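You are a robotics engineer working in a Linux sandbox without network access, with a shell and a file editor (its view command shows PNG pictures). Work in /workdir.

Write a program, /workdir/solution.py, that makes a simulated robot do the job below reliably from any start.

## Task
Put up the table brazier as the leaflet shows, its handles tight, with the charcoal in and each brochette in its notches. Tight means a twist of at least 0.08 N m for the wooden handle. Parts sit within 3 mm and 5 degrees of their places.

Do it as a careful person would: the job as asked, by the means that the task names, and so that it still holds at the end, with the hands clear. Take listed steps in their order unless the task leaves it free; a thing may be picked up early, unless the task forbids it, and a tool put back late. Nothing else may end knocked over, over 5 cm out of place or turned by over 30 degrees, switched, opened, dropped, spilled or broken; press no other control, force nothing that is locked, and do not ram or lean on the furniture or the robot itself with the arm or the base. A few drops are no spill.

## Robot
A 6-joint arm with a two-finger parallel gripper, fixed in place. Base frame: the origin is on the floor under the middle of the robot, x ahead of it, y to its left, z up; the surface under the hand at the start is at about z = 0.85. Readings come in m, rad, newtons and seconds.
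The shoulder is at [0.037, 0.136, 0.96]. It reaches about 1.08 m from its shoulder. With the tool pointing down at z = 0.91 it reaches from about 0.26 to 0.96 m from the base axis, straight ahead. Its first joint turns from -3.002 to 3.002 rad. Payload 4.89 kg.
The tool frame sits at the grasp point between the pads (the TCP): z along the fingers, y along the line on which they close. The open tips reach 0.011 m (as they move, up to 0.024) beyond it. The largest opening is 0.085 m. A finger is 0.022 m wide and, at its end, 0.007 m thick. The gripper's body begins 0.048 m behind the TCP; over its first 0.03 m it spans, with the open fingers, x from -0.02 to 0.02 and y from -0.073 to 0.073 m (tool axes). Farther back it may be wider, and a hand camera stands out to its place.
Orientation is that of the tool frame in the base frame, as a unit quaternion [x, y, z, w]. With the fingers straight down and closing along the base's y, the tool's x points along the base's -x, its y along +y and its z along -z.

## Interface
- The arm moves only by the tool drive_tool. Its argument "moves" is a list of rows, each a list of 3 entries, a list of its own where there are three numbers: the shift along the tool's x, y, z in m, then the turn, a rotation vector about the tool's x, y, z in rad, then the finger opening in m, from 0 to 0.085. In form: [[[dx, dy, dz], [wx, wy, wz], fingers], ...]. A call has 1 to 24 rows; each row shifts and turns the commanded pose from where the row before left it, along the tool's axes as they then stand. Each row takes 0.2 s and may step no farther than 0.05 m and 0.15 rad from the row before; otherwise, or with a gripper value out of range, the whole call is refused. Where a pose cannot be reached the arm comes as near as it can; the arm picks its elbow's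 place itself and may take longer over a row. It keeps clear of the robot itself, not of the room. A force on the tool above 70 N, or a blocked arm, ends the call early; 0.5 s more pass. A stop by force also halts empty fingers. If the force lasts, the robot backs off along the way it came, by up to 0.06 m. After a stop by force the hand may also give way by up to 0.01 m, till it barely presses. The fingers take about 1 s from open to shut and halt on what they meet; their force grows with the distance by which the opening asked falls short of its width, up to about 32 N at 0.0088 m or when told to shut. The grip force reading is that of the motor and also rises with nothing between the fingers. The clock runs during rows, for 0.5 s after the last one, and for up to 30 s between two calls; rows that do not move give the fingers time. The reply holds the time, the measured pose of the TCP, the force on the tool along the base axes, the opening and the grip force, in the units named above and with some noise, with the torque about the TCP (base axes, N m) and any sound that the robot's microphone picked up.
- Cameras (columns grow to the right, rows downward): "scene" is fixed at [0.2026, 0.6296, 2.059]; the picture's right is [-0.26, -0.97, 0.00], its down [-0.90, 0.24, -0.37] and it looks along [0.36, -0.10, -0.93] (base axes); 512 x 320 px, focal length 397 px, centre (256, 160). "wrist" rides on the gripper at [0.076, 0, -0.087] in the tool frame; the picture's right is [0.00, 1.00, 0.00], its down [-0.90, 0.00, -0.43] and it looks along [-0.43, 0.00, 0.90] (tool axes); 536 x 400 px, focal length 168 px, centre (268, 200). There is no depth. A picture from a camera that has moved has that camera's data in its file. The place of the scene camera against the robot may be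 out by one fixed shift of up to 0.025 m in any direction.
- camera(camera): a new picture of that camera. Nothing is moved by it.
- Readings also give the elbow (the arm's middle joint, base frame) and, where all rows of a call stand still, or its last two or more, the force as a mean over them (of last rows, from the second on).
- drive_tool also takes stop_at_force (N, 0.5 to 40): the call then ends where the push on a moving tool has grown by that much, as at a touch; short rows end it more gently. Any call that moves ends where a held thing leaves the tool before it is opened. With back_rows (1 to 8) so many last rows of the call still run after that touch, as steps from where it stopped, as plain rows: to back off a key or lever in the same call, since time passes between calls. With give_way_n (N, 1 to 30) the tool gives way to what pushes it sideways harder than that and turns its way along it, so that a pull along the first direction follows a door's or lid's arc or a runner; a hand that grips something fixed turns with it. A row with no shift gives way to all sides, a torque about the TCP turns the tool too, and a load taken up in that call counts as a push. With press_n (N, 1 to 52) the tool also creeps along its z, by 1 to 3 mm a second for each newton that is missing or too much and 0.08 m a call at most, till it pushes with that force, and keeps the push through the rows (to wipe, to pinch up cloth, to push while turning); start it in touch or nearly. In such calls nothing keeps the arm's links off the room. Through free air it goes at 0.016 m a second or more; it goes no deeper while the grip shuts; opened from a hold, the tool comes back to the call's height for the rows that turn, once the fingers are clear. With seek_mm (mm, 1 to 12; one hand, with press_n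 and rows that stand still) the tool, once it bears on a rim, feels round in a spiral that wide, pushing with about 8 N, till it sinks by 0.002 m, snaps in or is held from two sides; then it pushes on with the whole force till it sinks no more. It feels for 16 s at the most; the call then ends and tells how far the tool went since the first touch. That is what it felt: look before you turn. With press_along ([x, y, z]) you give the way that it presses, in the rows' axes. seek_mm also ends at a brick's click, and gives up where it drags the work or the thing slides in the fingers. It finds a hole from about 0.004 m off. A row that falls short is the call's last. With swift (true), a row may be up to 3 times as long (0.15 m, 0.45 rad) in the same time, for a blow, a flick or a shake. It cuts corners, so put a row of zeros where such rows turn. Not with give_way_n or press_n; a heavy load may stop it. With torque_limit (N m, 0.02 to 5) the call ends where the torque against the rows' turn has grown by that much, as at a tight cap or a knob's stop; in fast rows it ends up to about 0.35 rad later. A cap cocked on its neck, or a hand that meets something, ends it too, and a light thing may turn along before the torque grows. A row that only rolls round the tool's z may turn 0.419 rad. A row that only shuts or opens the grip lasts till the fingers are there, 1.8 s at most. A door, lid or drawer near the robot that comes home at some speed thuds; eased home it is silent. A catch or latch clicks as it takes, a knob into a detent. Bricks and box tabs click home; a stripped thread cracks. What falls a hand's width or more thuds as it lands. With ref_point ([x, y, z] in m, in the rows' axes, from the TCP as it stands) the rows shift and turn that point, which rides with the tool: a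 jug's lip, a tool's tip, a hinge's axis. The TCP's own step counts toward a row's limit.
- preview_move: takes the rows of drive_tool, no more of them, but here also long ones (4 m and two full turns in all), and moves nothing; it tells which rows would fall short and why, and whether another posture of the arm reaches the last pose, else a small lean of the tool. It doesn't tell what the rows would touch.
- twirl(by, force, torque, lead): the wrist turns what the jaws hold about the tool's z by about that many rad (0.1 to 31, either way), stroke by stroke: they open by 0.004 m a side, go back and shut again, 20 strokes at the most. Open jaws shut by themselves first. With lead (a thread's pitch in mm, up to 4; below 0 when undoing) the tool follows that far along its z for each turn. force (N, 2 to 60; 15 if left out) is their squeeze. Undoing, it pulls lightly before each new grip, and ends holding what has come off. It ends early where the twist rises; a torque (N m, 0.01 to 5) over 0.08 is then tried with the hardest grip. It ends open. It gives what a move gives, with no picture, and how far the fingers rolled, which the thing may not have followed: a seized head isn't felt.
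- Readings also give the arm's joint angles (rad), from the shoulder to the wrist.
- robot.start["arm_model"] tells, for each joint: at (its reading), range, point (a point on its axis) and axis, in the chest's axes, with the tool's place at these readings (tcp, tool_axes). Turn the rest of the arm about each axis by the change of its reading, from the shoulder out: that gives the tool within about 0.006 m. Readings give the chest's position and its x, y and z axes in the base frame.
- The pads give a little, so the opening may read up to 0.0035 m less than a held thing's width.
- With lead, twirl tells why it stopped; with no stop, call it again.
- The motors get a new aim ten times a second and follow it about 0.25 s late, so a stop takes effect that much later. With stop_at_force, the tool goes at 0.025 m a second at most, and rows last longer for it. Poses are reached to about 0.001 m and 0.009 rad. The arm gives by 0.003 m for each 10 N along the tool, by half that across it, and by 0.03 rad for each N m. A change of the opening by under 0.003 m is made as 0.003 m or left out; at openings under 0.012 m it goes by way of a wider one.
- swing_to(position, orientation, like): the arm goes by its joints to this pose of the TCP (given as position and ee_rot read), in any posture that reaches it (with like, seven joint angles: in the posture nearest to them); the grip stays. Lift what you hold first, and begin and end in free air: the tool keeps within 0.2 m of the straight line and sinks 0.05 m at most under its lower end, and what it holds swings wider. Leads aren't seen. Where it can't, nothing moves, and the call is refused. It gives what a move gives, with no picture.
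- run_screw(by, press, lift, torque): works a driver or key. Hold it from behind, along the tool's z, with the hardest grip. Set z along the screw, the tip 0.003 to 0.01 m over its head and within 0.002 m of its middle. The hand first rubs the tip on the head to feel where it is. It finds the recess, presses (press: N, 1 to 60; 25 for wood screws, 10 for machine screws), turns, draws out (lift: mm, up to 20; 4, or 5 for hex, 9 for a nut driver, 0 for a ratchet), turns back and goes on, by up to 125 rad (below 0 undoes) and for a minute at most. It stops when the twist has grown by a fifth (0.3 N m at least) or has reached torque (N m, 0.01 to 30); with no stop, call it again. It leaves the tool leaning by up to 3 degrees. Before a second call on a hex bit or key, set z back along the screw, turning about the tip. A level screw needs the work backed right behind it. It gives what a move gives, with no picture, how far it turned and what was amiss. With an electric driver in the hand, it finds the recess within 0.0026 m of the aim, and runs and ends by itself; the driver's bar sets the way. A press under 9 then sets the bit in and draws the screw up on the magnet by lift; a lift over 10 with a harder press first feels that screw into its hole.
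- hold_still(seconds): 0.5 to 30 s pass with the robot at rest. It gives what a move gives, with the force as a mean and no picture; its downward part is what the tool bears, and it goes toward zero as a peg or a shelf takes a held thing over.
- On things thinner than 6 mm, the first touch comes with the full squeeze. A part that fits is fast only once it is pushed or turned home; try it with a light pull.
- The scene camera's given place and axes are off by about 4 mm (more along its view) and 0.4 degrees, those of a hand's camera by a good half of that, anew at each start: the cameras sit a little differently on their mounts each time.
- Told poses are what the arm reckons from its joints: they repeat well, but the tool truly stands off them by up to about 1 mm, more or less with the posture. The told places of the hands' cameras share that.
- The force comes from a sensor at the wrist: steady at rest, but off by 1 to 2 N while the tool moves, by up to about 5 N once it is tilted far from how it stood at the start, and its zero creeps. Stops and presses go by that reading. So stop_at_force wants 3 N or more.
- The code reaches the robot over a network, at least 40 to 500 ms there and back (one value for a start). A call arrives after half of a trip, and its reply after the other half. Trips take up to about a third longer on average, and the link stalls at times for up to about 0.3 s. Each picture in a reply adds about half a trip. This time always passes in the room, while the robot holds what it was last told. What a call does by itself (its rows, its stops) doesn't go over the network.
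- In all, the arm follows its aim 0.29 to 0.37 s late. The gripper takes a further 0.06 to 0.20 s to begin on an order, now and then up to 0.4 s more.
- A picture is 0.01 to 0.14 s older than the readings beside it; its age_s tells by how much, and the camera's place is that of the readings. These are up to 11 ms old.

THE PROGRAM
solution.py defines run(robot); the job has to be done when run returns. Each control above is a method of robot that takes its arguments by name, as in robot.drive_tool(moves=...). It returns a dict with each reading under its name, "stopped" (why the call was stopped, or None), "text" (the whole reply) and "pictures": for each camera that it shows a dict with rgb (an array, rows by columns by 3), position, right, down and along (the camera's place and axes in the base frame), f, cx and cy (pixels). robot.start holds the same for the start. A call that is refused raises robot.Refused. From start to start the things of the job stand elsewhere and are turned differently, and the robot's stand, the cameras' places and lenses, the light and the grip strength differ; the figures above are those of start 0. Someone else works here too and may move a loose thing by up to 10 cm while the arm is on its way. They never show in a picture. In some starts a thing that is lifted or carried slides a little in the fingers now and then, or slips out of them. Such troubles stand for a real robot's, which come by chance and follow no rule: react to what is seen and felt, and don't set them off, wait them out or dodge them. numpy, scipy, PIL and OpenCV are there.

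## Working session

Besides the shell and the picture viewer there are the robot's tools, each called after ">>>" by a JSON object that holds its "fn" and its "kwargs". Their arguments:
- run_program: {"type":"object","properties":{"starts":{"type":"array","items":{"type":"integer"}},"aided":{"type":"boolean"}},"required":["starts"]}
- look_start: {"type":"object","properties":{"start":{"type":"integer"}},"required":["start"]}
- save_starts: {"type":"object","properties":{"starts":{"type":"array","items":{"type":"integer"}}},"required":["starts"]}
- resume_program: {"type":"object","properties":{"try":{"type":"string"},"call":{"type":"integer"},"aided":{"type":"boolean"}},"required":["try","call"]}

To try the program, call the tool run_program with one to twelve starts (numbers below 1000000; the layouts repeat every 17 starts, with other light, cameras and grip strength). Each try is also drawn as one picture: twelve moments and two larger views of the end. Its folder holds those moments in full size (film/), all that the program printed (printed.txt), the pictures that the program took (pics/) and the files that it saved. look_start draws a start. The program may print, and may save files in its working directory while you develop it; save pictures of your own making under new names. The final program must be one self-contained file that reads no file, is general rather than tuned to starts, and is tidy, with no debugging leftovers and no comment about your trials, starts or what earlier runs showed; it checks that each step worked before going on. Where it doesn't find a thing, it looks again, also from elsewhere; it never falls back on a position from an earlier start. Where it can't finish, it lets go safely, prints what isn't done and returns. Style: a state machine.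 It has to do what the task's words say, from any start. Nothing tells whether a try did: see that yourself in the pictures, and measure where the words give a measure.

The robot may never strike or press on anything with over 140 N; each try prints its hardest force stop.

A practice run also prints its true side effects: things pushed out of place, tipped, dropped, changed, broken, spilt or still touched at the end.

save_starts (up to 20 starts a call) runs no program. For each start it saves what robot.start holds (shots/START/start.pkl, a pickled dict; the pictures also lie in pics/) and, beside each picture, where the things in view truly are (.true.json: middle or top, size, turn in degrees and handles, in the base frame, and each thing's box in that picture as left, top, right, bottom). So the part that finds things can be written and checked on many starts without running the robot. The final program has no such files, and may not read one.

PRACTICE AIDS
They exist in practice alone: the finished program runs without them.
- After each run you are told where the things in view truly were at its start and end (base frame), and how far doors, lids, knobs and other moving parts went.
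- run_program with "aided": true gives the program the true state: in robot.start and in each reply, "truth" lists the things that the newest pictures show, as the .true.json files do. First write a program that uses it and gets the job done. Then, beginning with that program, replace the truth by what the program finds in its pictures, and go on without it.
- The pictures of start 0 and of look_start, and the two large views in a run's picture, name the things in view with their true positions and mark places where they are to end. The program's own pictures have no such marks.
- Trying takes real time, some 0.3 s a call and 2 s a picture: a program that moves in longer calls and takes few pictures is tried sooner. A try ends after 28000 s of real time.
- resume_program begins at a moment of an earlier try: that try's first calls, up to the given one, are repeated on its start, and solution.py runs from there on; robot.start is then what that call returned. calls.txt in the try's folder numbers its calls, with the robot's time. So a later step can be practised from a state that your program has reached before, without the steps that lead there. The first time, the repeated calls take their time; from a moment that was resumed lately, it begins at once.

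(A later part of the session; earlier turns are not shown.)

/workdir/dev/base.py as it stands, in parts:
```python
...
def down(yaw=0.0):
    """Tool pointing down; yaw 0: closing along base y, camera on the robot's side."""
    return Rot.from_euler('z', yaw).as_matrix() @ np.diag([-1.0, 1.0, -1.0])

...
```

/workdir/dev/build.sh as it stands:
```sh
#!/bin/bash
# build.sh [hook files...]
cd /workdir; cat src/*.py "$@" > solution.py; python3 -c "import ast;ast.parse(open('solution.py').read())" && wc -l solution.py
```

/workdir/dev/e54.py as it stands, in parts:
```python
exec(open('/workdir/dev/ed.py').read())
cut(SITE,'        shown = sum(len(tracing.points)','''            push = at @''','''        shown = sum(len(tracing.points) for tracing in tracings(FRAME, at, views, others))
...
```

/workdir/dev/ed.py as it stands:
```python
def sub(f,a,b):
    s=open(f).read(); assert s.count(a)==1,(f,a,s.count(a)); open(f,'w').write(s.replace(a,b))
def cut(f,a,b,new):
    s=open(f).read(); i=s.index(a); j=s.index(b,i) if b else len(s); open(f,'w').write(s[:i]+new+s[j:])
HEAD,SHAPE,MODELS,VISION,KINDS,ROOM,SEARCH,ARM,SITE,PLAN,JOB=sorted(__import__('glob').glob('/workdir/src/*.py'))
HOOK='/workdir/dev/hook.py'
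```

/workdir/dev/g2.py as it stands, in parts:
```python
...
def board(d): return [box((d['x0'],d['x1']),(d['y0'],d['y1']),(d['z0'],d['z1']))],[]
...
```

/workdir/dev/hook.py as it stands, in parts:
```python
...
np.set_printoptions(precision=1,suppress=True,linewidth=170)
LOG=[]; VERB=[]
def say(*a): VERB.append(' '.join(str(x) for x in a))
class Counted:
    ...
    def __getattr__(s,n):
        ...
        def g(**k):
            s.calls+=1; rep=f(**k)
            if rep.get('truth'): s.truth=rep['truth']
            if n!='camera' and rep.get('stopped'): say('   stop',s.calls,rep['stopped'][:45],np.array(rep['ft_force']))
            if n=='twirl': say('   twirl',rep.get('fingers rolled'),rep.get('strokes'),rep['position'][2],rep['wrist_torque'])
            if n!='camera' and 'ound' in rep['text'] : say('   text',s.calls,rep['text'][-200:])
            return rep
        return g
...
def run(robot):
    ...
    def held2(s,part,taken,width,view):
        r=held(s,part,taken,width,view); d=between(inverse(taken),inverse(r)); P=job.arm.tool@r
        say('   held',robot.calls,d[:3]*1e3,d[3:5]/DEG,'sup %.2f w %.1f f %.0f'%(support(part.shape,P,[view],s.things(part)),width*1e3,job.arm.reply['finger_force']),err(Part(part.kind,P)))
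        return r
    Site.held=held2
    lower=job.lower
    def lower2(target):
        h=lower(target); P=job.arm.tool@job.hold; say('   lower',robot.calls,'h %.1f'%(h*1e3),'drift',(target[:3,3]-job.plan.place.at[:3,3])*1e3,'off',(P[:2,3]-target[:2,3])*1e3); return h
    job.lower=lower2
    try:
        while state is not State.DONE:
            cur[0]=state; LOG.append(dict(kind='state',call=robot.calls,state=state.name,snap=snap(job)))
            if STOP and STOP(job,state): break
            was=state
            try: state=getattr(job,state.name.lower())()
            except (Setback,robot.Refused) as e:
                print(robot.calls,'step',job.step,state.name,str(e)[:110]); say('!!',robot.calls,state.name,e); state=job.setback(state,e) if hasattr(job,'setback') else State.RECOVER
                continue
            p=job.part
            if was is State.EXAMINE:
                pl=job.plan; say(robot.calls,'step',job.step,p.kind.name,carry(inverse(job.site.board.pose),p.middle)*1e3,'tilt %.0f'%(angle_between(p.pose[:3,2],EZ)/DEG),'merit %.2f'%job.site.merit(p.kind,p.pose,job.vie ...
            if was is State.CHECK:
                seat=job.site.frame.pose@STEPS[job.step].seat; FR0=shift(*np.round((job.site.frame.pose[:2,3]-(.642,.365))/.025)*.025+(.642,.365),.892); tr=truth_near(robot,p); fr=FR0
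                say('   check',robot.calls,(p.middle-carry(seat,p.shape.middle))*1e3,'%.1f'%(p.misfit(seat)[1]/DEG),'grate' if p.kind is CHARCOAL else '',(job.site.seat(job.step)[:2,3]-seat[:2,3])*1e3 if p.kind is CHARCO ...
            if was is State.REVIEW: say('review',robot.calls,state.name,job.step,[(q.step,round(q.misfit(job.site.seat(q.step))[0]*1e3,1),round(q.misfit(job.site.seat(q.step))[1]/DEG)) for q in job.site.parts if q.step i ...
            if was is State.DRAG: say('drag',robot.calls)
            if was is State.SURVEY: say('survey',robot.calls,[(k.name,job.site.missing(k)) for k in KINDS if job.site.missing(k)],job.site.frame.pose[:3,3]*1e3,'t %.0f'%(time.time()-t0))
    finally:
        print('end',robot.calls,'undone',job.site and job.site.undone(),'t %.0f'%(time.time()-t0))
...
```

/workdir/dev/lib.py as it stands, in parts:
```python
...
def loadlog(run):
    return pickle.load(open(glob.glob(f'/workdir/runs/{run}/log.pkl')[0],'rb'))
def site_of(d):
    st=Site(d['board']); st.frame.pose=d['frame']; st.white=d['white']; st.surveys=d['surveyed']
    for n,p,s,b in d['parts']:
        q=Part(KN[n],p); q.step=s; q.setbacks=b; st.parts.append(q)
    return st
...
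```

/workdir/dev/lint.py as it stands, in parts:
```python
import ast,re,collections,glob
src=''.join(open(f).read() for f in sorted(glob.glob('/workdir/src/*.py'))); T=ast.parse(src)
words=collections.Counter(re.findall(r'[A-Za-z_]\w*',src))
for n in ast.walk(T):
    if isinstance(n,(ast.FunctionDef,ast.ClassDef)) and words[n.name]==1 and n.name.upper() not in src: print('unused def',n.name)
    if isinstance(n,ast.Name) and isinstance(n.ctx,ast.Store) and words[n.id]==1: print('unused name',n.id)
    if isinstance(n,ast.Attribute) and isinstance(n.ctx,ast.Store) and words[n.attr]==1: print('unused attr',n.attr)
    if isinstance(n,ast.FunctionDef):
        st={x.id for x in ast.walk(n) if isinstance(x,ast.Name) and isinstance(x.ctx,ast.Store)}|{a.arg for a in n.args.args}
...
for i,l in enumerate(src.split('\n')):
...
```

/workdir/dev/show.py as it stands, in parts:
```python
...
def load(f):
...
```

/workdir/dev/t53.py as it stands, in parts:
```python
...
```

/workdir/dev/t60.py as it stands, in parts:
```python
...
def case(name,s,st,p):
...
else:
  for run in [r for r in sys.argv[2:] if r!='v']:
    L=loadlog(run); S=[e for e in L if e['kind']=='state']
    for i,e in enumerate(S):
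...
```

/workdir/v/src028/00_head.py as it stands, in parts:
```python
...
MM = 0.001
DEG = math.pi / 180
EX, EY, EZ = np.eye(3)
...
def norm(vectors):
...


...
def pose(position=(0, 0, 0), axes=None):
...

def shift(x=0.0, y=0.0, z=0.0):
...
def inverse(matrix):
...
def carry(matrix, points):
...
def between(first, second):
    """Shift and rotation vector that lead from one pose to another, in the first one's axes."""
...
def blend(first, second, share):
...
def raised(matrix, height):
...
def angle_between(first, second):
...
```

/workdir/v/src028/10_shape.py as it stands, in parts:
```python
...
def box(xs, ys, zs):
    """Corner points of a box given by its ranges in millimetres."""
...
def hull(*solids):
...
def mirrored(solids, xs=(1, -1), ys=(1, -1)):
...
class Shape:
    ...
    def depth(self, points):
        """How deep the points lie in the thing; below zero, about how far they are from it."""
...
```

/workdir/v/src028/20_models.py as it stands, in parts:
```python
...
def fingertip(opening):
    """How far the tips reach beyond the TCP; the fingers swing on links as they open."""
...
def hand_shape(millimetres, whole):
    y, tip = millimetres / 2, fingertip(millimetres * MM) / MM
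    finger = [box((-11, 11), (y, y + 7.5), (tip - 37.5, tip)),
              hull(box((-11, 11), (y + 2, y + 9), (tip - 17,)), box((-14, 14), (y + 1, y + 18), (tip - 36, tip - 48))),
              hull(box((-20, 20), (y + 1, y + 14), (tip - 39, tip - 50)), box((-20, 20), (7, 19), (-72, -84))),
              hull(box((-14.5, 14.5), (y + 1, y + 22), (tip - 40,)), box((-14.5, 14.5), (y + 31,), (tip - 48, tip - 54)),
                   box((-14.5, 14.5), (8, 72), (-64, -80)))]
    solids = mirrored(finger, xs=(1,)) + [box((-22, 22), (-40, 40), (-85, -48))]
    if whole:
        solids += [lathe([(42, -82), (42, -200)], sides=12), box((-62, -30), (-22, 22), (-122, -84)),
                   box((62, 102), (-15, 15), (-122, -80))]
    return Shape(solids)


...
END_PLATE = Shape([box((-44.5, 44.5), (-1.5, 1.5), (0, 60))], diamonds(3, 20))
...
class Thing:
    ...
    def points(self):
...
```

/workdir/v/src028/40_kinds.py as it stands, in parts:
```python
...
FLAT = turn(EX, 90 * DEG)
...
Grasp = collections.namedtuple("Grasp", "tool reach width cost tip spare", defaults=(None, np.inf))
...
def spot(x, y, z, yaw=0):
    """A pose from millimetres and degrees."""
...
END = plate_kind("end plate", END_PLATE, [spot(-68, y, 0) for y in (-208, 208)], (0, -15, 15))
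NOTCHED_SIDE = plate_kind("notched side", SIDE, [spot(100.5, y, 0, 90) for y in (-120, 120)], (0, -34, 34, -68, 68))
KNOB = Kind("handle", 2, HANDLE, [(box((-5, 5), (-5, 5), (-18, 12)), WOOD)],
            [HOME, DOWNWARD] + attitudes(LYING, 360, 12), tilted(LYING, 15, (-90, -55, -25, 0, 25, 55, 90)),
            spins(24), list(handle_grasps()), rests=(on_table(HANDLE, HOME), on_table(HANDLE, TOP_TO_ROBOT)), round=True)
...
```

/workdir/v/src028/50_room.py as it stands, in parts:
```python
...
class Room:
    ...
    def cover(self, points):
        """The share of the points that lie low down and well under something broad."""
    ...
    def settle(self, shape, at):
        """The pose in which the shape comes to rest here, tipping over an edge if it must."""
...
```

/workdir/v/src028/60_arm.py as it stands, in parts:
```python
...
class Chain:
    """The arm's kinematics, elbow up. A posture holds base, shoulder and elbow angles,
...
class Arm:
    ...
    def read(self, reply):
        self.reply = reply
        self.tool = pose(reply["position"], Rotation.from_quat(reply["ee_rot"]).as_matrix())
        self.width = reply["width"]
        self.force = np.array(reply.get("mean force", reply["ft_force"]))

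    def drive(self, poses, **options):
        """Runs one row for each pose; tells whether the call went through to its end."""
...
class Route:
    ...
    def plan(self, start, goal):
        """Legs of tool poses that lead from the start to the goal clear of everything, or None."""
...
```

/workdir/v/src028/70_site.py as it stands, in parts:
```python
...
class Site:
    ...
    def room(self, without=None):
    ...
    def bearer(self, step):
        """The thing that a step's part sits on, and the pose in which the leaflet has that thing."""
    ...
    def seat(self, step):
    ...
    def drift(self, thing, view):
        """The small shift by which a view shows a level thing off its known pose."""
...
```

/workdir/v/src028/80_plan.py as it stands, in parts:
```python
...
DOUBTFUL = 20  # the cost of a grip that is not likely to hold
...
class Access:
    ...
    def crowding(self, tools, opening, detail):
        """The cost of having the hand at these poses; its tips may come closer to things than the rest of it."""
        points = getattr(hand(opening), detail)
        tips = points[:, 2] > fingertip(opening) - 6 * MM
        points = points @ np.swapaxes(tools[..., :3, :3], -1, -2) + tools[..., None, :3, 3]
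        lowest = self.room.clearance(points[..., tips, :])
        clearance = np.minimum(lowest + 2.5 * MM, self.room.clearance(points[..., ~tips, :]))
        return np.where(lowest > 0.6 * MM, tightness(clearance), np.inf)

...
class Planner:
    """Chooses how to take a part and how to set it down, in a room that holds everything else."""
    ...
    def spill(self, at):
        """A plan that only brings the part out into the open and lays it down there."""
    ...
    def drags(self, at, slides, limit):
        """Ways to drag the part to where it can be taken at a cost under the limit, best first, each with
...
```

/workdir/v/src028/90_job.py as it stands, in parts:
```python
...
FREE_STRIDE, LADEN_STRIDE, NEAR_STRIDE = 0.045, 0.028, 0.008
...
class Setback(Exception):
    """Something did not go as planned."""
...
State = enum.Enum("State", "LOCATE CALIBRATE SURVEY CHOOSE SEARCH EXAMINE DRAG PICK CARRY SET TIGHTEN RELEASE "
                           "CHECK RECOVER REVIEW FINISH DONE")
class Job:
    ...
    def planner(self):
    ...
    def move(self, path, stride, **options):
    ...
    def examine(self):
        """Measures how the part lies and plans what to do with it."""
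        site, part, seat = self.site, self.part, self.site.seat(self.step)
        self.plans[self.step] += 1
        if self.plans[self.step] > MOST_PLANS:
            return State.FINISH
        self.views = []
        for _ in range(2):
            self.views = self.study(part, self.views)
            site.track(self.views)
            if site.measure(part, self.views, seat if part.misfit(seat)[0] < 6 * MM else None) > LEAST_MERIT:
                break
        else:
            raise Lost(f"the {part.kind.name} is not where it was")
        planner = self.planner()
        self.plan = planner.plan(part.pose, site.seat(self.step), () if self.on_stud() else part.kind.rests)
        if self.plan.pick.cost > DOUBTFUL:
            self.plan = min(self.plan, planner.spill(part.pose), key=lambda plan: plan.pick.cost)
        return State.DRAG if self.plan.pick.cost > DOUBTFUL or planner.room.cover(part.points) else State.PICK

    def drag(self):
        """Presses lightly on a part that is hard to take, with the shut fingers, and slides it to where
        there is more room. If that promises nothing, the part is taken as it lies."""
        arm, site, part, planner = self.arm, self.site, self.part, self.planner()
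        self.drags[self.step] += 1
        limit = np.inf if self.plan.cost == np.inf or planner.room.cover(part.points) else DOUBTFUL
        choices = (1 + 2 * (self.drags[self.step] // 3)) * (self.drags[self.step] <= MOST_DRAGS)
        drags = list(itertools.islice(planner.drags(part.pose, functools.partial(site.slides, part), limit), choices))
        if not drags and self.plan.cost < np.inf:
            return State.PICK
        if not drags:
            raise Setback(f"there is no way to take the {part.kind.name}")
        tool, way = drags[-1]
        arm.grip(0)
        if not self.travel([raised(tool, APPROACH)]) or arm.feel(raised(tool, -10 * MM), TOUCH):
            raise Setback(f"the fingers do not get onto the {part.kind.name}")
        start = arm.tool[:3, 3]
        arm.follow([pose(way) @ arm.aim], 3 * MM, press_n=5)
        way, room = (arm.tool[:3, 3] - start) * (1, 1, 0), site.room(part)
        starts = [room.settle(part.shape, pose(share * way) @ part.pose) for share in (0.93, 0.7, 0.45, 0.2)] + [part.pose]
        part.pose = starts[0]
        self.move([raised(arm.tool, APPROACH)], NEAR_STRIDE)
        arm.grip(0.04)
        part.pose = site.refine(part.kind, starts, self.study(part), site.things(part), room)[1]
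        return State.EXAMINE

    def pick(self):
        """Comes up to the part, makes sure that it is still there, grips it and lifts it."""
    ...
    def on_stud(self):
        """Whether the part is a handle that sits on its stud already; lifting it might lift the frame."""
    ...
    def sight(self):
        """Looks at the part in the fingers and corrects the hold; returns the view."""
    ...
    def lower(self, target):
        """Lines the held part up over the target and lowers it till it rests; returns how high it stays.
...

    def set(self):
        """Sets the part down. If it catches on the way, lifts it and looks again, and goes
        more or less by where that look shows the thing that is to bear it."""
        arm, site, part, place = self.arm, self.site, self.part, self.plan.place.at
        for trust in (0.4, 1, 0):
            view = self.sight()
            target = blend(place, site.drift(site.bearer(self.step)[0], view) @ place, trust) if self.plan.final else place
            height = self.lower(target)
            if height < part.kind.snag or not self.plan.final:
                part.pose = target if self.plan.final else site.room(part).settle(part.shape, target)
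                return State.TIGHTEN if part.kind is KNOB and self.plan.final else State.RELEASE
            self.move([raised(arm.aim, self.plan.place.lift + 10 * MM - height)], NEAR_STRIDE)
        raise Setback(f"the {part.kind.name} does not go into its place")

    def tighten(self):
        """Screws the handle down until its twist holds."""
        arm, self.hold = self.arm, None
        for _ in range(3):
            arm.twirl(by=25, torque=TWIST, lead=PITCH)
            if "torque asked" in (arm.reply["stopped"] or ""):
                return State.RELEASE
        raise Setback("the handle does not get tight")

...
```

```bash
cd /workdir; cat > dev/t67.py <<'EOF'
exec(open('/workdir/dev/lib.py').read())
import os
np.set_printoptions(precision=1)
# for every approach: gap behind the finger's back (mm from pad face) by height above tip
out=[]
for run in sorted(glob.glob('/workdir/runs/02[468]_start*')+glob.glob('/workdir/runs/018_start*')):
    try: L=loadlog(os.path.basename(run))
    except Exception: continue
    S=[e for e in L if e['kind']=='state']; V=open(run+'/verbose.txt').read()
    for a,b in zip(S,S[1:]):
        if a['state']!='PICK' or b['snap']['part'] is None: continue
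        d=b['snap']; stop=b['state']=='RECOVER' and d['hold'] is None and ('!! %d PICK the arm did not get through (stopped'%b['call']) in V
        if not stop and d['hold'] is None: continue
        st=site_of(d); p=st.parts[d['part']]; g=Grasp(*d['plan'][1][:5]) if len(d['plan'][1])>=5 else None
        if g is None: continue
        tool=d['aim'] if stop else p.pose@g.reach; op=d['plan'][2][3]; tip=fingertip(op)
        hs=np.array([2,5,8,12,17,24,32]); ts=np.arange(6,24,.5); row=[]
        things=[t for t in (st.board,*st.things(p)) if norm(t.middle-tool[:3,3])<t.shape.radius+.08]
        P=np.array([[[(x*MM,s*(op/2+t*MM),tip-h*MM) for x in (-10,-5,0,5,10) for s in (1,-1)] for t in ts] for h in hs]); Q=carry(tool,P.reshape(-1,3))
        D=np.max([t.shape.depth(carry(inverse(t.pose),Q)) for t in things],0).reshape(len(hs),len(ts),-1).max(2)>(-1.2*MM if 0 else 0)
        gap=[ts[r.argmax()] if r.any() else 99 for r in D]
        if min(np.array(gap)-(7.5+.33*hs))<2 or stop: print('STOP' if stop else 'ok  ',run[-11:],b['call'],p.kind.name[:5],gap and np.array(gap),'short %.1f'%(between(tool,p.pose@g.reach)[2]*1e3),flush=True)
EOF
timeout 550 python3 dev/t67.py | sort | cut -c1-120
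```

```text
STOP /018_start6 232 briqu [10.  18.5 99.  99.  99.  99.  99. ] short 9.7
STOP /018_start6 240 briqu [10.5 19.5 99.  99.  99.  99.  99. ] short 9.7
STOP /018_start6 251 briqu [11. 19. 99. 99. 99. 99. 99.] short 10.3
STOP /018_start6 301 briqu [10.5 18.5 99.  99.  99.  99.  99. ] short 10.2
STOP /018_start6 310 briqu [10.5 18.5 99.  99.  99.  99.  99. ] short 9.8
STOP /018_start6 320 briqu [10.5 18.5 99.  99.  99.  99.  99. ] short 10.2
STOP /018_start6 373 briqu [10.5 19.  99.  99.  99.  99.  99. ] short 10.5
STOP /018_start6 385 briqu [ 9.5 17.5 99.  99.  99.  99.  99. ] short 10.4
STOP /018_start6 396 briqu [11.  18.5 99.  99.  99.  99.  99. ] short 10.1
STOP /018_start6 431 briqu [10.  18.5 99.  99.  99.  99.  99. ] short 9.8
STOP /018_start6 440 briqu [11. 19. 99. 99. 99. 99. 99.] short 11.0
STOP /024_start4 591 notch [99 99 99 99 99 99 99] short 35.0
STOP /024_start8 374 end p [11. 99. 99. 99. 99. 99. 99.] short 5.4
STOP 026_start24 607 notch [12. 12. 99. 99. 99. 99. 99.] short 4.2
STOP 026_start24 619 notch [12. 12. 99. 99. 99. 99. 99.] short 3.9
STOP 026_start27 523 notch [99 99 99 99 99 99 99] short 0.8
ok   026_start21 1079 kefta [11. 10. 99. 99. 99. 99. 99.] short 0.0Traceback (most recent call last):
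  File "/workdir/dev/t67.py", line 20, in <module>
    D=np.max([t.shape.depth(carry(inverse(t.pose),Q)) for t in things],0).reshape(len(hs),len(ts),-1).max(2)>(-1.2*MM if 0 else 0)
      ~~~~~~^^^^^^^^^^^^^^^^^^^^^^^^^^^^^^^^^^^^^^^^^^^^^^^^^^^^^^^^^^^^^
    return _wrapreduction(a, np.maximum, 'max', axis, None, out,
                          keepdims=keepdims, initial=initial, where=where)
    return ufunc.reduce(obj, axis, dtype, out, **passkwargs)
           ~~~~~~~~~~~~^^^^^^^^^^^^^^^^^^^^^^^^^^^^^^^^^^^^^
ValueError: zero-size array to reduction operation maximum which has no identity
```

```bash
cd /workdir; sed -i 's/hs=np.array(\[2,5,8,12,17,24,32\])/hs=np.array([0,1,2,3,4,5,6,8,12,17,24,32])/; s/things=\[t for t in (st.board,\*st.things(p)) if/things=[st.board]+[t for t in st.things(p) if/' dev/t67.py; timeout 550 python3 dev/t67.py | sort | cut -c1-130 | awk '{k=$1 $2 $4; if (c[k]++<3) print}'
```

```text
STOP /018_start6 232 briqu [ 6.   7.5 10.  13.  16.  18.5 21.5 99.  99.  99.  99.  99. ] short 9.7
STOP /018_start6 240 briqu [ 6.   8.  10.5 13.5 16.5 19.5 22.5 99.  99.  99.  99.  99. ] short 9.7
STOP /018_start6 251 briqu [ 6.   8.  11.  13.5 16.5 19.  22.  99.  99.  99.  99.  99. ] short 10.3
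STOP /024_start4 591 notch [99 99 99 99 99 99 99 99 99 99 99 99] short 35.0
STOP /024_start8 374 end p [11. 11. 11. 11. 11. 99. 99. 99. 99. 99. 99. 99.] short 5.4
STOP 026_start24 607 notch [12. 12. 12. 12. 12. 12. 12. 99. 99. 99. 99. 99.] short 4.2
STOP 026_start24 619 notch [12. 12. 12. 12. 12. 12. 12. 99. 99. 99. 99. 99.] short 3.9
STOP 026_start27 523 notch [99 99 99 99 99 99 99 99 99 99 99 99] short 0.8
STOP 028_start43 205 briqu [99. 99. 99. 11. 10. 10. 10. 99. 99. 99. 99. 99.] short 9.7
STOP 028_start43 354 briqu [99.  99.  99.  10.   9.5  9.5  9.5 22.5 22.5 22.5 99.  99. ] short 9.9
STOP 028_start43 364 briqu [99.  99.  99.  10.  10.  10.  10.5 23.  23.  23.  99.  99. ] short 9.8
STOP 028_start49 459 notch [10.5 10.5 10.5 10.5 10.5 10.5 10.5 99.  99.  99.  99.  99. ] short 3.8
STOP 028_start49 509 notch [ 9.5  9.5  9.5  9.5  9.5  9.5 99.  99.  99.  99.  99.  99. ] short 4.9
STOP 028_start49 517 notch [ 9.5  9.5  9.5  9.5  9.5  9.5 99.  99.  99.  99.  99.  99. ] short 5.1
ok   026_start21 1079 kefta [11.5 11.  11.  10.5 10.  10.   9.5 99.  99.  99.  99.  99. ] short 0.0
```

```bash
cd /workdir; sed -i 's/hs=np.array(\[0,1,2,3,4,5,6,8,12,17,24,32\])/hs=np.array([4,6,8,10,13,17,22,28,34])/; s/if min(np.array(gap)-(7.5+.33\*hs))<2 or stop:/if min(gap[2:])<20 and not stop:/' dev/t67.py; timeout 550 python3 dev/t67.py | cut -c1-130 | awk '{k=$1 $2 $4; if (c[k]++<1) print}' | sed 's/99\. /  . /g' | head -40
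```

```text
ok   018_start11 631 chick [20.  20.  19.  19.  20.5   .    .    .    . ] short 0.0
ok   018_start13 573 kefta [  .  22.  20.5 19.5 20.    .    .    .    . ] short 0.0
ok   /018_start8 723 chick [20.  20.  19.5 19.5 21.5   .    .    .    . ] short 0.0
ok   024_start12 876 chick [18. 17. 17. 18. 22.   .   .   . 99.] short 0.0
ok   024_start14 774 chick [20.  19.5 19.5 20.5   .    .    .    .    . ] short 0.0
ok   024_start16 589 kefta [  .    .  21.5 20.  19.5 21.5   .    .    . ] short 0.0
ok   /024_start5 461 end p [  .   .   .   .   .   . 13.   . 99.] short 0.0
ok   /024_start5 778 handl [15.5 14.  14.  14.5   .    .    .    .    . ] short 0.0
ok   /024_start6 393 end p [13.5 13.5 13.5   .    .    .    .    .    . ] short 0.0
ok   /024_start9 531 handl [12.  13.  13.5 13.  15.  16.    .    .    . ] short 0.0
ok   026_start19 544 notch [21.  17.  17.  17.5 23.    .    .    .    . ] short 0.0
ok   026_start20 167 briqu [19.5 19.5 19.5 19.5   .    .    .    .    . ] short 0.0
ok   026_start20 577 chick [20.  20.5 21.  19.5 19.  21.    .    .    . ] short 0.0
ok   026_start24 677 notch [13.5 13.5 13.5 13.5   .    .    .    .    . ] short 0.0
ok   026_start24 810 handl [15.5 16.  17.5 17.5   .    .    .    .    . ] short 0.0
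ok   026_start25 728 chick [20.  20.5 20.  19.5 20.    .    .    .    . ] short 0.0
ok   026_start25 813 peppe [16.  15.5 15.  15.5 19.    .    .    .    . ] short 0.0
ok   026_start32 671 chick [21.5 21.  20.  19.  19.  22.5   .    .    . ] short 0.0
ok   026_start32 719 peppe [19.5 18.5 19.  19.5   .    .    .    .    . ] short 0.0
ok   028_start39 526 kefta [  .  23.5 21.  20.  19.5 22.    .    .    . ] short 0.0
ok   028_start41 331 briqu [  .   .   .   . 17.   .   .   . 99.] short 0.0
ok   028_start41 471 handl [12.5 14.  14.    .    .    .    .    .    . ] short 0.0
ok   028_start46 567 chick [20.5 20.  19.5 20.  21.    .    .    .    . ] short 0.0
ok   028_start50 187 briqu [15.  15.  14.5 14.5   .    .    .    .    . ] short 0.0
```

```bash
cd /workdir; cat > /tmp/e.py <<'EOF'
exec(open('/workdir/dev/ed.py').read())
sub(MODELS,'''    if whole:
        solids += [lathe''','''    if whole:
        solids += mirrored([box((-11, 11), (y + 1, y + 12.8), (tip - 37.5, tip - 6))], xs=(1,))
        solids += [lathe''')
sub(PLAN,"tips = points[:, 2] > fingertip(opening) - 6 * MM","tips = points[:, 2] > fingertip(opening) - 5.5 * MM")
sub(JOB,'''        return State.DRAG if self.plan.pick.cost > DOUBTFUL or planner.room.cover(part.points) else State.PICK
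''','''        misses = sum(norm((plan.pick.at - part.pose)[:3, 3]) < 5 * MM for plan in self.failed)
        awkward = self.plan.pick.cost + 6 * misses > DOUBTFUL or planner.room.cover(part.points)
        return State.DRAG if awkward and not self.on_stud() else State.PICK
''')
sub(JOB,'''        arm, site, part, planner = self.arm, self.site, self.part, self.planner()
        self.drags[self.step] += 1''','''        arm, site, part, planner = self.arm, self.site, self.part, self.planner()
        self.drags[self.step] += 1''')
sub(JOB,'''        return State.DRAG if awkward and not self.on_stud() else State.PICK
''','''        return State.DRAG if awkward else State.PICK
''')
sub(JOB,"        if not drags and self.plan.cost < np.inf:","        if self.plan.cost < np.inf and (self.on_stud() or not drags):")
sub(ARM,'''        self.force = np.array(reply.get("mean force", reply["ft_force"]))
''','''        self.torque = np.array(reply["wrist_torque"])
''')
cut(JOB,'    def set(self):','    def tighten(self):','''    def back_out(self, target, height):
        """Lifts a part that has caught. A plate is first pushed a little, and the torque tells which of
        its ends is caught; returns a shift along its length, away from that end."""
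        arm, plate = self.arm, self.part.kind in (END, NOTCHED_SIDE)
        if plate:
            arm.drive([arm.aim] * 4, press_n=4, press_along=(-arm.tool[2, :3]).tolist())
        pressed = arm.torque
        self.move([raised(arm.aim, self.plan.place.lift + 10 * MM - height)], NEAR_STRIDE)
        return plate * math.copysign(2.2 * MM, (pressed - arm.torque) @ target[:3, 1])

    def set(self):
        """Sets the part down. If it catches on the way, lifts it and looks again, and goes
        more or less by where that look shows the thing that is to bear it."""
        site, part, place, aside = self.site, self.part, self.plan.place.at, 0
        for trust in (0.4, 0.7, 0, 1):
            view = self.sight()
            target = blend(place, site.drift(site.bearer(self.step)[0], view) @ place, trust) if self.plan.final else place
            height = self.lower(target @ shift(aside))
            if height < part.kind.snag or not self.plan.final:
                part.pose = target if self.plan.final else site.room(part).settle(part.shape, target)
                return State.TIGHTEN if part.kind is KNOB and self.plan.final else State.RELEASE
            aside += self.back_out(target, height)
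        raise Setback(f"the {part.kind.name} does not go into its place")

''')
sub(HOOK,"angle_between(pl.pick.tool[:3,2],-EZ)/DEG,pl.final)","angle_between(pl.pick.tool[:3,2],-EZ)/DEG if pl.grasp else 0,pl.final) if pl.grasp else 'NO PLAN'")
sub(HOOK,"    job.lower=lower2\n","""    job.lower=lower2
    back=job.back_out
    def back2(t,h):
        t0=job.arm.torque; r=back(t,h); say('   back',robot.calls,'aside %.1f'%(r*1e3),t0*100,job.arm.torque*100,TQ[-2]*100); return r
    job.back_out=back2
""")
sub(HOOK,"            if rep.get('truth'): s.truth=rep['truth']\n","            if rep.get('truth'): s.truth=rep['truth']\n            if n!='camera': TQ.append(np.array(rep['wrist_torque']))\n")
sub(HOOK,"LOG=[]; VERB=[]","LOG=[]; VERB=[]; TQ=[]")
sub(HOOK,"            if n!='camera' and 'ound' in rep['text'] : say('   text',s.calls,rep['text'][-200:])\n","            if n!='camera' and 'sound' in rep['text'] : say('   text',s.calls,[l for l in rep['text'].split('\\n') if 'sound' in l])\n")
EOF
python3 /tmp/e.py; grep -n "\.force" src/*.py dev/hook.py; python3 dev/lint.py; cat dev/t52.py | head -30; cat dev/stop.py
```

```text
unused def run
exec(open('/workdir/dev/lib.py').read())
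k,n=int(sys.argv[1]),int(sys.argv[2])
for f in sorted(glob.glob('/workdir/v/found/*.pkl'))[k::n]:
    run,call,d,n0=pickle.load(open(f,'rb')); s=int(run.split('start')[1])
    if len(sys.argv)>3 and not any(w in f for w in sys.argv[3].split(',')): continue
    if s in(13,14): s=1
    ch=Chain(pickle.load(open(f'/workdir/shots/{s}/start.pkl','rb'))); st=site_of(d); B=inverse(st.board.pose)
    for p in st.parts[n0:]:
        n_=(B@p.pose)[:3,1]; c=carry(B,p.middle)*1e3
        if not p.kind.round and (abs(n_[2])<.1 and c[2]<32 or abs(n_[2])>.998 and (c[2]<-8 or c[0]<-60)) and len(sys.argv)<4: continue
        t=time.time(); P=Planner(ch,st.room(p),p.kind); step=next(i for i in st.undone() if STEPS[i].kind is p.kind); pl=P.plan(p.pose,st.seat(step),p.kind.rests); how='plan'
        if pl.cost==np.inf: pl=P.spill(p.pose); how='spill'
        if pl.cost==np.inf: txt='NONE drags %d'%len(list(itertools.islice(P.drags(p.pose),3)))
        else: txt='%s %.1f final %d w %.0f open %.0f slant %.0f rel %.0f tip %d to %s'%(how,pl.cost,pl.final,pl.grasp.width*1e3,pl.pick.opening*1e3,angle_between(pl.pick.tool[:3,2],-EZ)/DEG,np.arcsin(abs(pl.grasp.tool[1,1]))/DEG,pl.grasp.tip is not None,(carry(B,pl.place.at[:3,3])*1e3).astype(int))
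        print(run.replace('_start',' '),call,p.kind.name[:5],c.astype(int),'tilt %.0f'%(angle_between(p.pose[:3,2],EZ)/DEG),txt,'%.0fs'%(time.time()-t),flush=True)

STOP=lambda job,state: job.step is not None and job.step>=12
```

```bash
cd /workdir; cat > dev/t68.py <<'EOF'
exec(open('/workdir/dev/lib.py').read())
import os
# t68 glob k n: replan every PICK, print those whose cost rose
n_=0
for run in sorted(glob.glob('/workdir/runs/'+sys.argv[1]))[int(sys.argv[2])::int(sys.argv[3])]:
    L=loadlog(os.path.basename(run)); ch=Chain(L[0]['start'])
    for e in [e for e in L if e['kind']=='state' and e['state']=='PICK']:
        d=e['snap']; st=site_of(d); p=st.parts[d['part']]; old=d['plan']
        if len(sys.argv)>4 and not (8<=d['step']<=11 and abs(p.pose[2,1])>.1): continue
        P=Planner(ch,st.room(p),p.kind); pl=P.plan(p.pose,st.seat(d['step']),p.kind.rests); n_+=1
        if pl.pick.cost>DOUBTFUL: pl=min(pl,P.spill(p.pose),key=lambda q:q.pick.cost)
        if pl.cost>old[0]+2.5 or pl.final!=old[4]: print(run[-11:],e['call'],p.kind.name[:7],(carry(inverse(st.board.pose),p.middle)*1e3).astype(int),'old %.1f (%.1f) w%.0f f%d tip%d'%(old[0],old[2][0],old[1][2]*1e3,old[4],old[1][4] is not None),'new %.1f (%.1f) w%.0f f%d'%(pl.cost,pl.pick.cost,pl.grasp.width*1e3 if pl.grasp else 0,pl.final),flush=True)
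print('checked',n_)
EOF
(timeout 560 python3 dev/t68.py '028_*' 0 2 > v/a.txt 2>&1 &) ; timeout 560 python3 dev/t68.py '026_*' 0 1 plates 2>&1 | cut -c1-200; sleep 20; cat v/a.txt
```

```text
026_start17 390 end pla [-120 -216    3] old 6.9 (1.3) w60 f0 tip0 new 12.8 (1.3) w60 f0
026_start17 413 end pla [-108  279    1] old 5.2 (5.2) w3 f1 tip1 new 10.9 (10.8) w3 f1
026_start19 536 notched [103 -64  13] old 17.1 (7.6) w59 f0 tip0 new 37.1 (27.6) w59 f0
026_start19 559 notched [101 -64  13] old 22.5 (11.9) w59 f0 tip0 new 42.5 (31.9) w59 f0
026_start19 587 notched [-160  -44   -3] old 9.1 (2.1) w60 f0 tip0 new 13.2 (2.9) w60 f0
026_start19 610 notched [-108    0    1] old 5.7 (5.4) w3 f1 tip1 new 11.5 (11.2) w3 f1
026_start19 658 notched [-107   39    1] old 5.8 (5.5) w3 f1 tip1 new 11.1 (10.7) w3 f1
026_start21 381 end pla [-195  -79  -10] old 7.0 (1.2) w60 f0 tip0 new 12.9 (1.2) w60 f0
026_start21 405 end pla [-222  -35  -10] old 7.0 (1.0) w60 f0 tip0 new 12.9 (1.0) w60 f0
026_start21 426 end pla [-107  279    1] old 5.6 (5.6) w3 f1 tip1 new 11.7 (11.7) w3 f1
026_start21 555 notched [-107   38    1] old 5.8 (5.4) w3 f1 tip1 new 11.6 (11.3) w3 f1
026_start21 586 notched [-143  -10   -3] old 13.9 (2.4) w60 f0 tip0 new 33.9 (22.4) w60 f0
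026_start21 606 notched [-140  -10   -3] old 14.0 (2.5) w60 f0 tip0 new 33.9 (22.4) w60 f0
026_start21 626 notched [-137  -10   -2] old 16.0 (4.3) w60 f0 tip0 new 34.1 (22.6) w60 f0
026_start21 649 notched [-135   -9   -2] old 16.2 (4.5) w60 f0 tip0 new 34.1 (22.6) w60 f0
026_start21 672 notched [-131   -9   -1] old 17.9 (3.6) w60 f0 tip0 new 27.7 (23.2) w60 f0
026_start21 693 notched [-127   -9   -1] old 9.4 (3.4) w60 f0 tip0 new 28.3 (23.4) w60 f0
026_start21 739 notched [-188    3   -3] old 8.7 (3.1) w60 f0 tip0 new 13.3 (1.9) w60 f0
026_start21 770 notched [-102    0    1] old 5.9 (5.5) w3 f1 tip1 new 11.4 (11.0) w3 f1
026_start24 485 notched [134 -67   1] old 13.1 (2.5) w59 f0 tip0 new 33.1 (22.5) w59 f0
026_start24 510 notched [140 -66  -3] old 10.3 (4.9) w60 f0 tip0 new 28.8 (23.4) w60 f0
026_start24 534 notched [144 -66  -3] old 12.1 (4.8) w60 f0 tip0 new 30.6 (23.3) w60 f0
026_start24 561 notched [147 -66  -4] old 19.8 (12.0) w60 f0 tip0 new 36.3 (29.0) w60 f0
026_start24 603 notched [165 -70 -10] old 9.1 (4.9) w60 f0 tip0 new inf (inf) w0 f0
026_start24 615 notched [165 -70 -10] old 11.1 (6.4) w60 f0 tip0 new inf (inf) w0 f0
026_start24 667 notched [165 -70 -10] old 12.3 (7.6) w60 f0 tip0 new inf (inf) w0 f0
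026_start24 696 notched [-107  359    1] old 5.7 (5.4) w3 f1 tip1 new 11.6 (11.3) w3 f1
026_start24 726 notched [-116   61    1] old 9.2 (2.3) w60 f0 tip0 new 13.1 (2.3) w60 f0
026_start24 747 notched [-107  359    1] old 7.5 (1.1) w60 f0 tip0 new 11.7 (11.4) w3 f1
026_start24 770 notched [-108  -39    1] old 6.0 (5.6) w3 f1 tip1 new 11.6 (11.2) w3 f1
026_start25 470 notched [-282  118  -10] old 7.1 (0.9) w60 f0 tip0 new 13.0 (0.9) w60 f0
026_start25 488 notched [-108  360    1] old 5.1 (4.8) w3 f1 tip1 new 10.3 (10.0) w3 f1
026_start25 518 notched [-19   1  73] old 8.2 (1.6) w60 f0 tip0 new 13.0 (0.6) w60 f0
026_start25 539 notched [-108    0    1] old 6.0 (5.7) w3 f1 tip1 new 11.4 (11.1) w3 f1
026_start28 408 notched [-89  68  39] old 7.2 (0.7) w60 f0 tip0 new 13.1 (0.7) w60 f0
026_start28 428 notched [-108  360    1] old 5.6 (5.2) w3 f1 tip1 new 11.3 (11.0) w3 f1
026_start32 376 end pla [-127 -242    2] old 6.9 (0.3) w60 f0 tip0 new 12.8 (0.3) w60 f0
026_start32 401 end pla [-108  280    1] old 5.4 (5.3) w3 f1 tip1 new 11.2 (11.1) w3 f1
checked 43
```

```bash
cd /workdir; cat v/a.txt; cat > /tmp/t.py <<'EOF'
exec(open('/workdir/dev/lib.py').read())
np.set_printoptions(precision=1)
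g=next(g for g in END.grasps if g.tip is not None); at=spot(-78,0,1.5,-90)@FLAT; tool=at@g.reach; op=.017; tip=fingertip(op)
print('plate x range',carry(at,END_PLATE.corners)[:,0].min()*1e3,'z',carry(at,END_PLATE.corners)[:,2].min()*1e3,'axis',tool[:3,2])
for s in (1,-1):
    print([ (n,(carry(tool,(0,s*(op/2+t*MM),tip-h*MM))*1e3)[[0,2]]) for n,t,h in (('inner tip',0,0),('inner 15',0,15),('outer tip',7.5,0),('shoulder',12.8,6))])
EOF
python3 /tmp/t.py; grep -B3 -A3 "!! 523" runs/026_start27/verbose.txt | cut -c1-150
```

```text
028_start43 200 briquet [-42 152  10] old 11.8 (8.7) w28 f1 tip0 new inf (inf) w0 f0
028_start43 349 briquet [-42 151  10] old 11.3 (8.8) w28 f1 tip0 new inf (inf) w0 f0
028_start43 360 briquet [-42 151  10] old 12.7 (10.2) w28 f1 tip0 new inf (inf) w0 f0
plate x range -138.0 z 0.0 axis [ 0.8 -0.  -0.6]
[('inner tip', array([-122.4,    9.1])), ('inner 15', array([-134.7,   17.7])), ('outer tip', array([-118.1,   15.3])), ('shoulder', array([-120.,   23.]))]
[('inner tip', array([-132.2,   -4.8])), ('inner 15', array([-144.5,    3.8])), ('outer tip', array([-136.5,  -10.9])), ('shoulder', array([-144.4,  -11.8]))]
!! 501 CARRY DROP at [101 119  63]
517 step 11 notched side [ 78.8 119.2  31.1] tilt 48 merit 0.67 plan 7.2 lean 47 final 1 err [-0.1  0.2  0.2] t49 t 3054
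   stop 523 stopped in row 16: the force on the tool chan [0.5 4.4 1.6]
!! 523 PICK the arm did not get through (stopped in row 16: the force on the tool changed by as much as was asked; the commanded pose now lies on the 
530 step 11 notched side [ 78.7 119.4  31.3] tilt 48 merit 0.70 plan 7.7 lean 48 final 1 err [-0.2  0.4  0.3] t49 t 3113
   held 540 [-0.   0.8 -0. ] [0. 0.] sup 0.94 w 2.9 f 20 err [-0.1  0.6  1. ] t48
   held 544 [-0.1  0.1 -0. ] [ 0. -0.] sup 0.96 w 2.9 f 20 err [0.3 0.  0.8] t0
```

```bash
cd /workdir; pkill -f t68.py; cat > /tmp/e.py <<'EOF'
exec(open('/workdir/dev/ed.py').read())
sub(MODELS,'''        solids += mirrored([box((-11, 11), (y + 1, y + 12.8), (tip - 37.5, tip - 6))], xs=(1,))
''','''        back = hull(box((-11, 11), (y + 1, y + 11.5), (tip - 6,)), box((-11, 11), (y + 1, y + 12.8), (tip - 8, tip - 37.5)))
        solids += mirrored([back], xs=(1,))
''')
s=open('/workdir/dev/t60.py').read()
s=s.replace("else:\n  for run in [r","""elif sys.argv[1]=='3':
  for rc in [r for r in sys.argv[2:] if r!='v']:
    run,c=rc.split(':'); L=loadlog(run); d=next(e for e in L if e['kind']=='state' and e['state'] in('PICK','DRAG') and e['call']>=int(c))['snap']; st=site_of(d); case(rc,Chain(L[0]['start']),st,st.parts[d['part']])
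else:
  for run in [r""")
open('/workdir/dev/t60.py','w').write(s)
EOF
python3 /tmp/e.py; (timeout 560 python3 dev/t60.py 3 028_start43:345 028_start49:440 028_start49:455 026_start24:696 026_start25:488 026_start21:531 v > v/a.txt 2>&1 &) ; timeout 560 python3 dev/t60.py 3 026_start24:603 026_start24:485 026_start19:536 026_start27:517 v 2>&1 | cut -c1-200; sleep 20; cat v/a.txt
```

```text
026_start24:603 [165 -70 -10] (inf)drag [  3 -21] plan 6.2 w60 off34 15s
026_start24:485 [134 -67   1] (22)drag [-15  42] plan 2.8 w60 off34 16s
026_start19:536 [103 -64  13] (28)drag [20  7] (22)drag [  7 -44] plan 1.7 w60 off-0 34s
026_start27:517 [ 78 119  31] plan 5.7 w3 off-34 0s
028_start43:345 [-42 151  10] (inf)drag [-140    0] plan 0.0 w28 off-0 51s
028_start49:440 [-138  120   -3] (23)drag [-140    0] plan 0.9 w60 off34 22s
028_start49:455 [-162  120  -10] (inf)drag [-140    0] plan 0.9 w60 off34 7s
026_start24:696 [-107  359    1] plan 8.4 w3 off-0 0s
026_start25:488 [-108  360    1] plan 7.4 w3 off-0 0s
026_start21:531 [ 103 -106   13] plan 4.3 w60 off-34 0s
```

```bash
cd /workdir; awk '$1>=440 && $1<=452' runs/028_start49/calls.txt | tr '\n' ';'; grep -E "stop 4(4|5)" runs/028_start49/verbose.txt; python3 dev/t53.py 028_start49 439 449 451
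```

```text
440 1039.1 s camera;441 1061.1 s drive_tool;442 1066.2 s drive_tool;443 1070.2 s drive_tool;444 1073.1 s drive_tool;445 1077.9 s drive_tool;446 1080.6 s drive_tool;447 1082.6 s drive_tool;448 1085.6 s drive_tool;449 1085.7 s camera;450 1089.4 s drive_tool;451 1089.5 s camera;452 1094.3 s drive_tool;   stop 444 stopped in row 12: the force on the tool chan [ 0.  -0.5  0.3]
   stop 459 stopped in row 16: the force on the tool chan [-1.3 -0.8  1.4]
440 EXAMINE [-138.7  119.9   -3.4] x [  0.1 100.    0. ] up [96.5 -0.1 26.1] []
449 DRAG [-181.1  120.5  -10.1] x [  0.1 100.    0.1] up [100.   -0.1   1. ] []
451 DRAG [-181.1  120.5  -10.1] x [  0.1 100.    0.1] up [100.   -0.1   1. ] []
```

View /workdir/v/o.png

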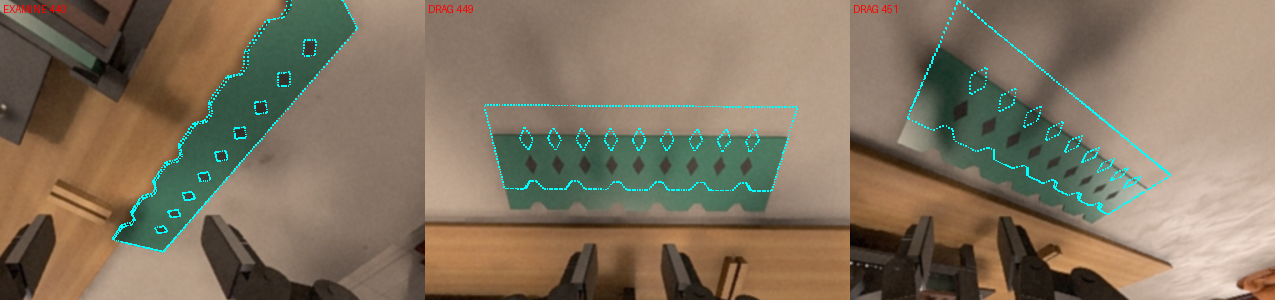

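```bash
cd /workdir; cat > dev/res2.py <<'EOF'
# res2.py run:call:STATE:laststep ... -> dev/resume.py (chosen by the arm's pose)
import pickle,sys,zlib,base64
out=[]
for a in sys.argv[1:]:
    run,c,want,last=a.split(':'); L=pickle.load(open(f'/workdir/runs/{run}/log.pkl','rb'))
    e=next(e for e in L if e['kind']=='state' and e['call']>=int(c) and want==e['state'])
    cam=any(x['kind']=='look' and x['call']==e['call'] for x in L)
    out.append((e['snap']['aim'][:3,3].tolist(),base64.b64encode(zlib.compress(pickle.dumps((e['state'],e['snap'])))).decode(),e['call'],int(last))); print(run,'resume at',e['call']-cam,e['state'],e['snap']['step'])
open('/workdir/dev/resume.py','w').write('''
_RS=%r
_run=run
def run(robot):
    global RESUME,CALL0,STOP
    _,RESUME,CALL0,last=min(_RS,key=lambda r:norm(np.array(r[0])-robot.start['position']))
    STOP=lambda job,state: job.step is not None and job.step>last
    _run(robot)
'''%out)
EOF
python3 dev/res2.py 028_start49:385:SET:11 028_start43:344:CHOOSE:7; dev/build.sh dev/hook.py dev/resume.py
```

```text
028_start49 resume at 387 SET 11
028_start43 resume at 344 CHOOSE 6
2142 solution.py
```

>>> {"fn": "resume_program", "kwargs": {"try": "028_start49", "call": 387, "aided": true}}

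```text
start 49: the program ran to its end; ended at 955 s after 20 calls; force stops 0; side effects: none; picture: runs/029_start49/film.png
truly, at the start (base frame, m): brazier frame middle [0.642, 0.415, 0.898], turned -90.0 degrees; ash pan middle [0.561, 0.888, 0.869], turned 179.0 degrees; fire grate middle [0.642, 0.715, 0.873], turned 0.0 degrees; charcoal briquette middle [0.538, 0.577, 0.872], turned -93.0 degrees; charcoal briquette middle [0.489, 0.462, 0.86], turned -61.0 degrees; charcoal briquette middle [0.478, 0.375, 0.86], turned -35.0 degrees; charcoal briquette middle [0.536, 0.331, 0.872], turned 45.0 degrees; charcoal briquette middle [0.456, 0.269, 0.86], turned 28.0 degrees; charcoal briquette middle [0.542, 0.265, 0.872], turned -90.0 degrees; end plate middle [0.574, 0.622, 0.892], turned 0.0 degrees; notched side middle [0.743, 0.535, 0.892], turned -90.0 degrees; end plate middle [0.574, 0.206, 0.892], turned 0.0 degrees; notched side middle [0.743, 0.295, 0.892], turned -90.0 degrees; kefta brochette middle [0.665, 0.163, 0.878], turned -90.0 degrees; chicken brochette middle [0.665, 0.085, 0.878], turned -90.0 degrees; pepper brochette middle [0.665, 0.007, 0.878], turned -90.0 degrees
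truly, at the end (base frame, m): brazier frame middle [0.642, 0.415, 0.898], turned -90.0 degrees; ash pan middle [0.642, 0.415, 0.9], turned 90.0 degrees; fire grate middle [0.642, 0.415, 0.919], turned 90.0 degrees; charcoal briquette middle [0.665, 0.483, 0.922], turned -144.0 degrees; charcoal briquette middle [0.666, 0.416, 0.922], turned -75.0 degrees; charcoal briquette middle [0.618, 0.415, 0.922], turned -61.0 degrees; charcoal briquette middle [0.666, 0.347, 0.922], turned 43.0 degrees; charcoal briquette middle [0.618, 0.483, 0.922], turned 42.0 degrees; charcoal briquette middle [0.619, 0.348, 0.922], turned -132.0 degrees; end plate middle [0.642, 0.529, 0.922], turned 0.0 degrees; notched side middle [0.693, 0.415, 0.922], turned -90.0 degrees; end plate middle [0.642, 0.3, 0.922], turned 0.0 degrees; notched side middle [0.592, 0.415, 0.922], turned -90.0 degrees; kefta brochette middle [0.665, 0.163, 0.878], turned -90.0 degrees; chicken brochette middle [0.665, 0.085, 0.878], turned -90.0 degrees; chicken brochette middle [0.665, 0.046, 0.878], turned -90.0 degrees
end 407 undone [12, 13, 14, 15, 16, 17, 18, 19] t 46
```

>>> {"fn": "resume_program", "kwargs": {"try": "028_start43", "call": 344, "aided": true}}

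```text
start 43: the program ran to its end; ended at 1006 s after 43 calls; force stops 0; side effects: none; picture: runs/030_start43/film.png
truly, at the start (base frame, m): brazier frame middle [0.742, 0.365, 0.898], turned -90.0 degrees; ash pan middle [0.687, 0.849, 0.869], turned -57.0 degrees; fire grate middle [0.714, 0.674, 0.873], turned -178.0 degrees; charcoal briquette middle [0.649, 0.5, 0.872], turned 169.0 degrees; charcoal briquette middle [0.642, 0.455, 0.872], turned -90.0 degrees; charcoal briquette middle [0.603, 0.377, 0.864], turned -90.0 degrees; charcoal briquette middle [0.546, 0.39, 0.86], turned 2.0 degrees; charcoal briquette middle [0.557, 0.298, 0.86], turned 103.0 degrees; charcoal briquette middle [0.566, 0.224, 0.86], turned 133.0 degrees; end plate middle [0.674, 0.572, 0.892], turned 0.0 degrees; notched side middle [0.843, 0.485, 0.892], turned -90.0 degrees; end plate middle [0.674, 0.156, 0.892], turned 0.0 degrees; notched side middle [0.843, 0.245, 0.892], turned -90.0 degrees; kefta brochette middle [0.765, 0.113, 0.878], turned -90.0 degrees; chicken brochette middle [0.765, 0.035, 0.878], turned -90.0 degrees; pepper brochette middle [0.765, -0.043, 0.878], turned -90.0 degrees
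truly, at the end (base frame, m): brazier frame middle [0.742, 0.365, 0.898], turned -90.0 degrees; ash pan middle [0.742, 0.365, 0.9], turned -90.0 degrees; fire grate middle [0.742, 0.364, 0.919], turned -90.0 degrees; charcoal briquette middle [0.719, 0.432, 0.922], turned 106.0 degrees; charcoal briquette middle [0.765, 0.297, 0.922], turned -121.0 degrees; charcoal briquette middle [0.72, 0.364, 0.922], turned 155.0 degrees; charcoal briquette middle [0.765, 0.432, 0.922], turned -10.0 degrees; charcoal briquette middle [0.766, 0.364, 0.922], turned 89.0 degrees; charcoal briquette middle [0.72, 0.296, 0.922], turned 149.0 degrees; end plate middle [0.674, 0.572, 0.892], turned 0.0 degrees; notched side middle [0.843, 0.485, 0.892], turned -90.0 degrees; end plate middle [0.674, 0.156, 0.892], turned 0.0 degrees; notched side middle [0.843, 0.245, 0.892], turned -90.0 degrees; chicken brochette middle [0.765, 0.035, 0.878], turned -90.0 degrees; pepper brochette middle [0.765, -0.043, 0.878], turned -90.0 degrees; pepper brochette middle [0.765, -0.082, 0.878], turned -90.0 degrees
end 388 undone [8, 9, 10, 11, 12, 13, 14, 15, 16, 17, 18, 19] t 161
```

```bash
cd /workdir; cut -c1-170 runs/029_start49/verbose.txt; cut -c1-170 runs/030_start43/verbose.txt
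```

```text
   held 388 [-0.   0.1 -0. ] [ 0. -0.] sup 0.84 w 2.7 f 38 err [ 0.   0.4 -0.1] t0
   stop 391 stopped in row 4: the force on the tool chang [ 0.1 -0.3 -1.1]
   stop 392 stopped in row 5: the force on the tool chang [0.1 0.4 0.4]
   lower 392 h 38.5 drift [-0.1  0.1  0. ] off [ 0.7 -0.3]
   back 394 aside -2.2 [-18.   0.  -2.] [ 1. -8. -3.] [-38.   1.  -4.]
   held 395 [-0.  0. -0.] [-0. -0.] sup 0.78 w 2.7 f 38 err [-0.5  0.7  3.4] t4
   stop 400 stopped in row 15: the force on the tool chan [ 0.8 -0.3 -1.9]
   stop 401 stopped in row 8: the force on the tool chang [-0.5 -1.4 -0.4]
   lower 401 h 9.8 drift [-0.1  2.3 -0. ] off [-0.1 -0.3]
   check 407 [0.6 0.  0. ] 3.5   true [0.5 0.  0. ] 2
349 step 7 briquette [-42.6 152.1  10.6] tilt 0 merit 0.70 NO PLAN err [0.6 0.1 0.5] t0 t 16
   stop 353 stopped in row 12: the force on the tool chan [-0.2  0.1  0.3]
drag 361
366 step 7 briquette [-88.7 151.4  10.7] tilt 0 merit 0.76 plan 1.1 lean 0 final 1 err [ 0.5 -0.5  0.7] t0 t 117
   held 374 [-0.1 -0.2 -0.1] [ 0. -0.] sup 0.63 w 26.5 f 9 err [-0.1  0.6  0.6] t0
   held 378 [-0.1 -0.  -0.1] [-0. -0.] sup 0.57 w 26.5 f 9 err [0.6 0.1 0.2] t0
   stop 381 stopped in row 16: the force on the tool chan [0.2 0.2 1.2]
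   lower 381 h 0.5 drift [-0.  -0.2  0. ] off [0.2 0.2]
   check 388 [ 0.2 -0.7  0.3] 0.0 grate [-0.3 -0.9] true [ 0.5 -1.  -0.5] 0
```

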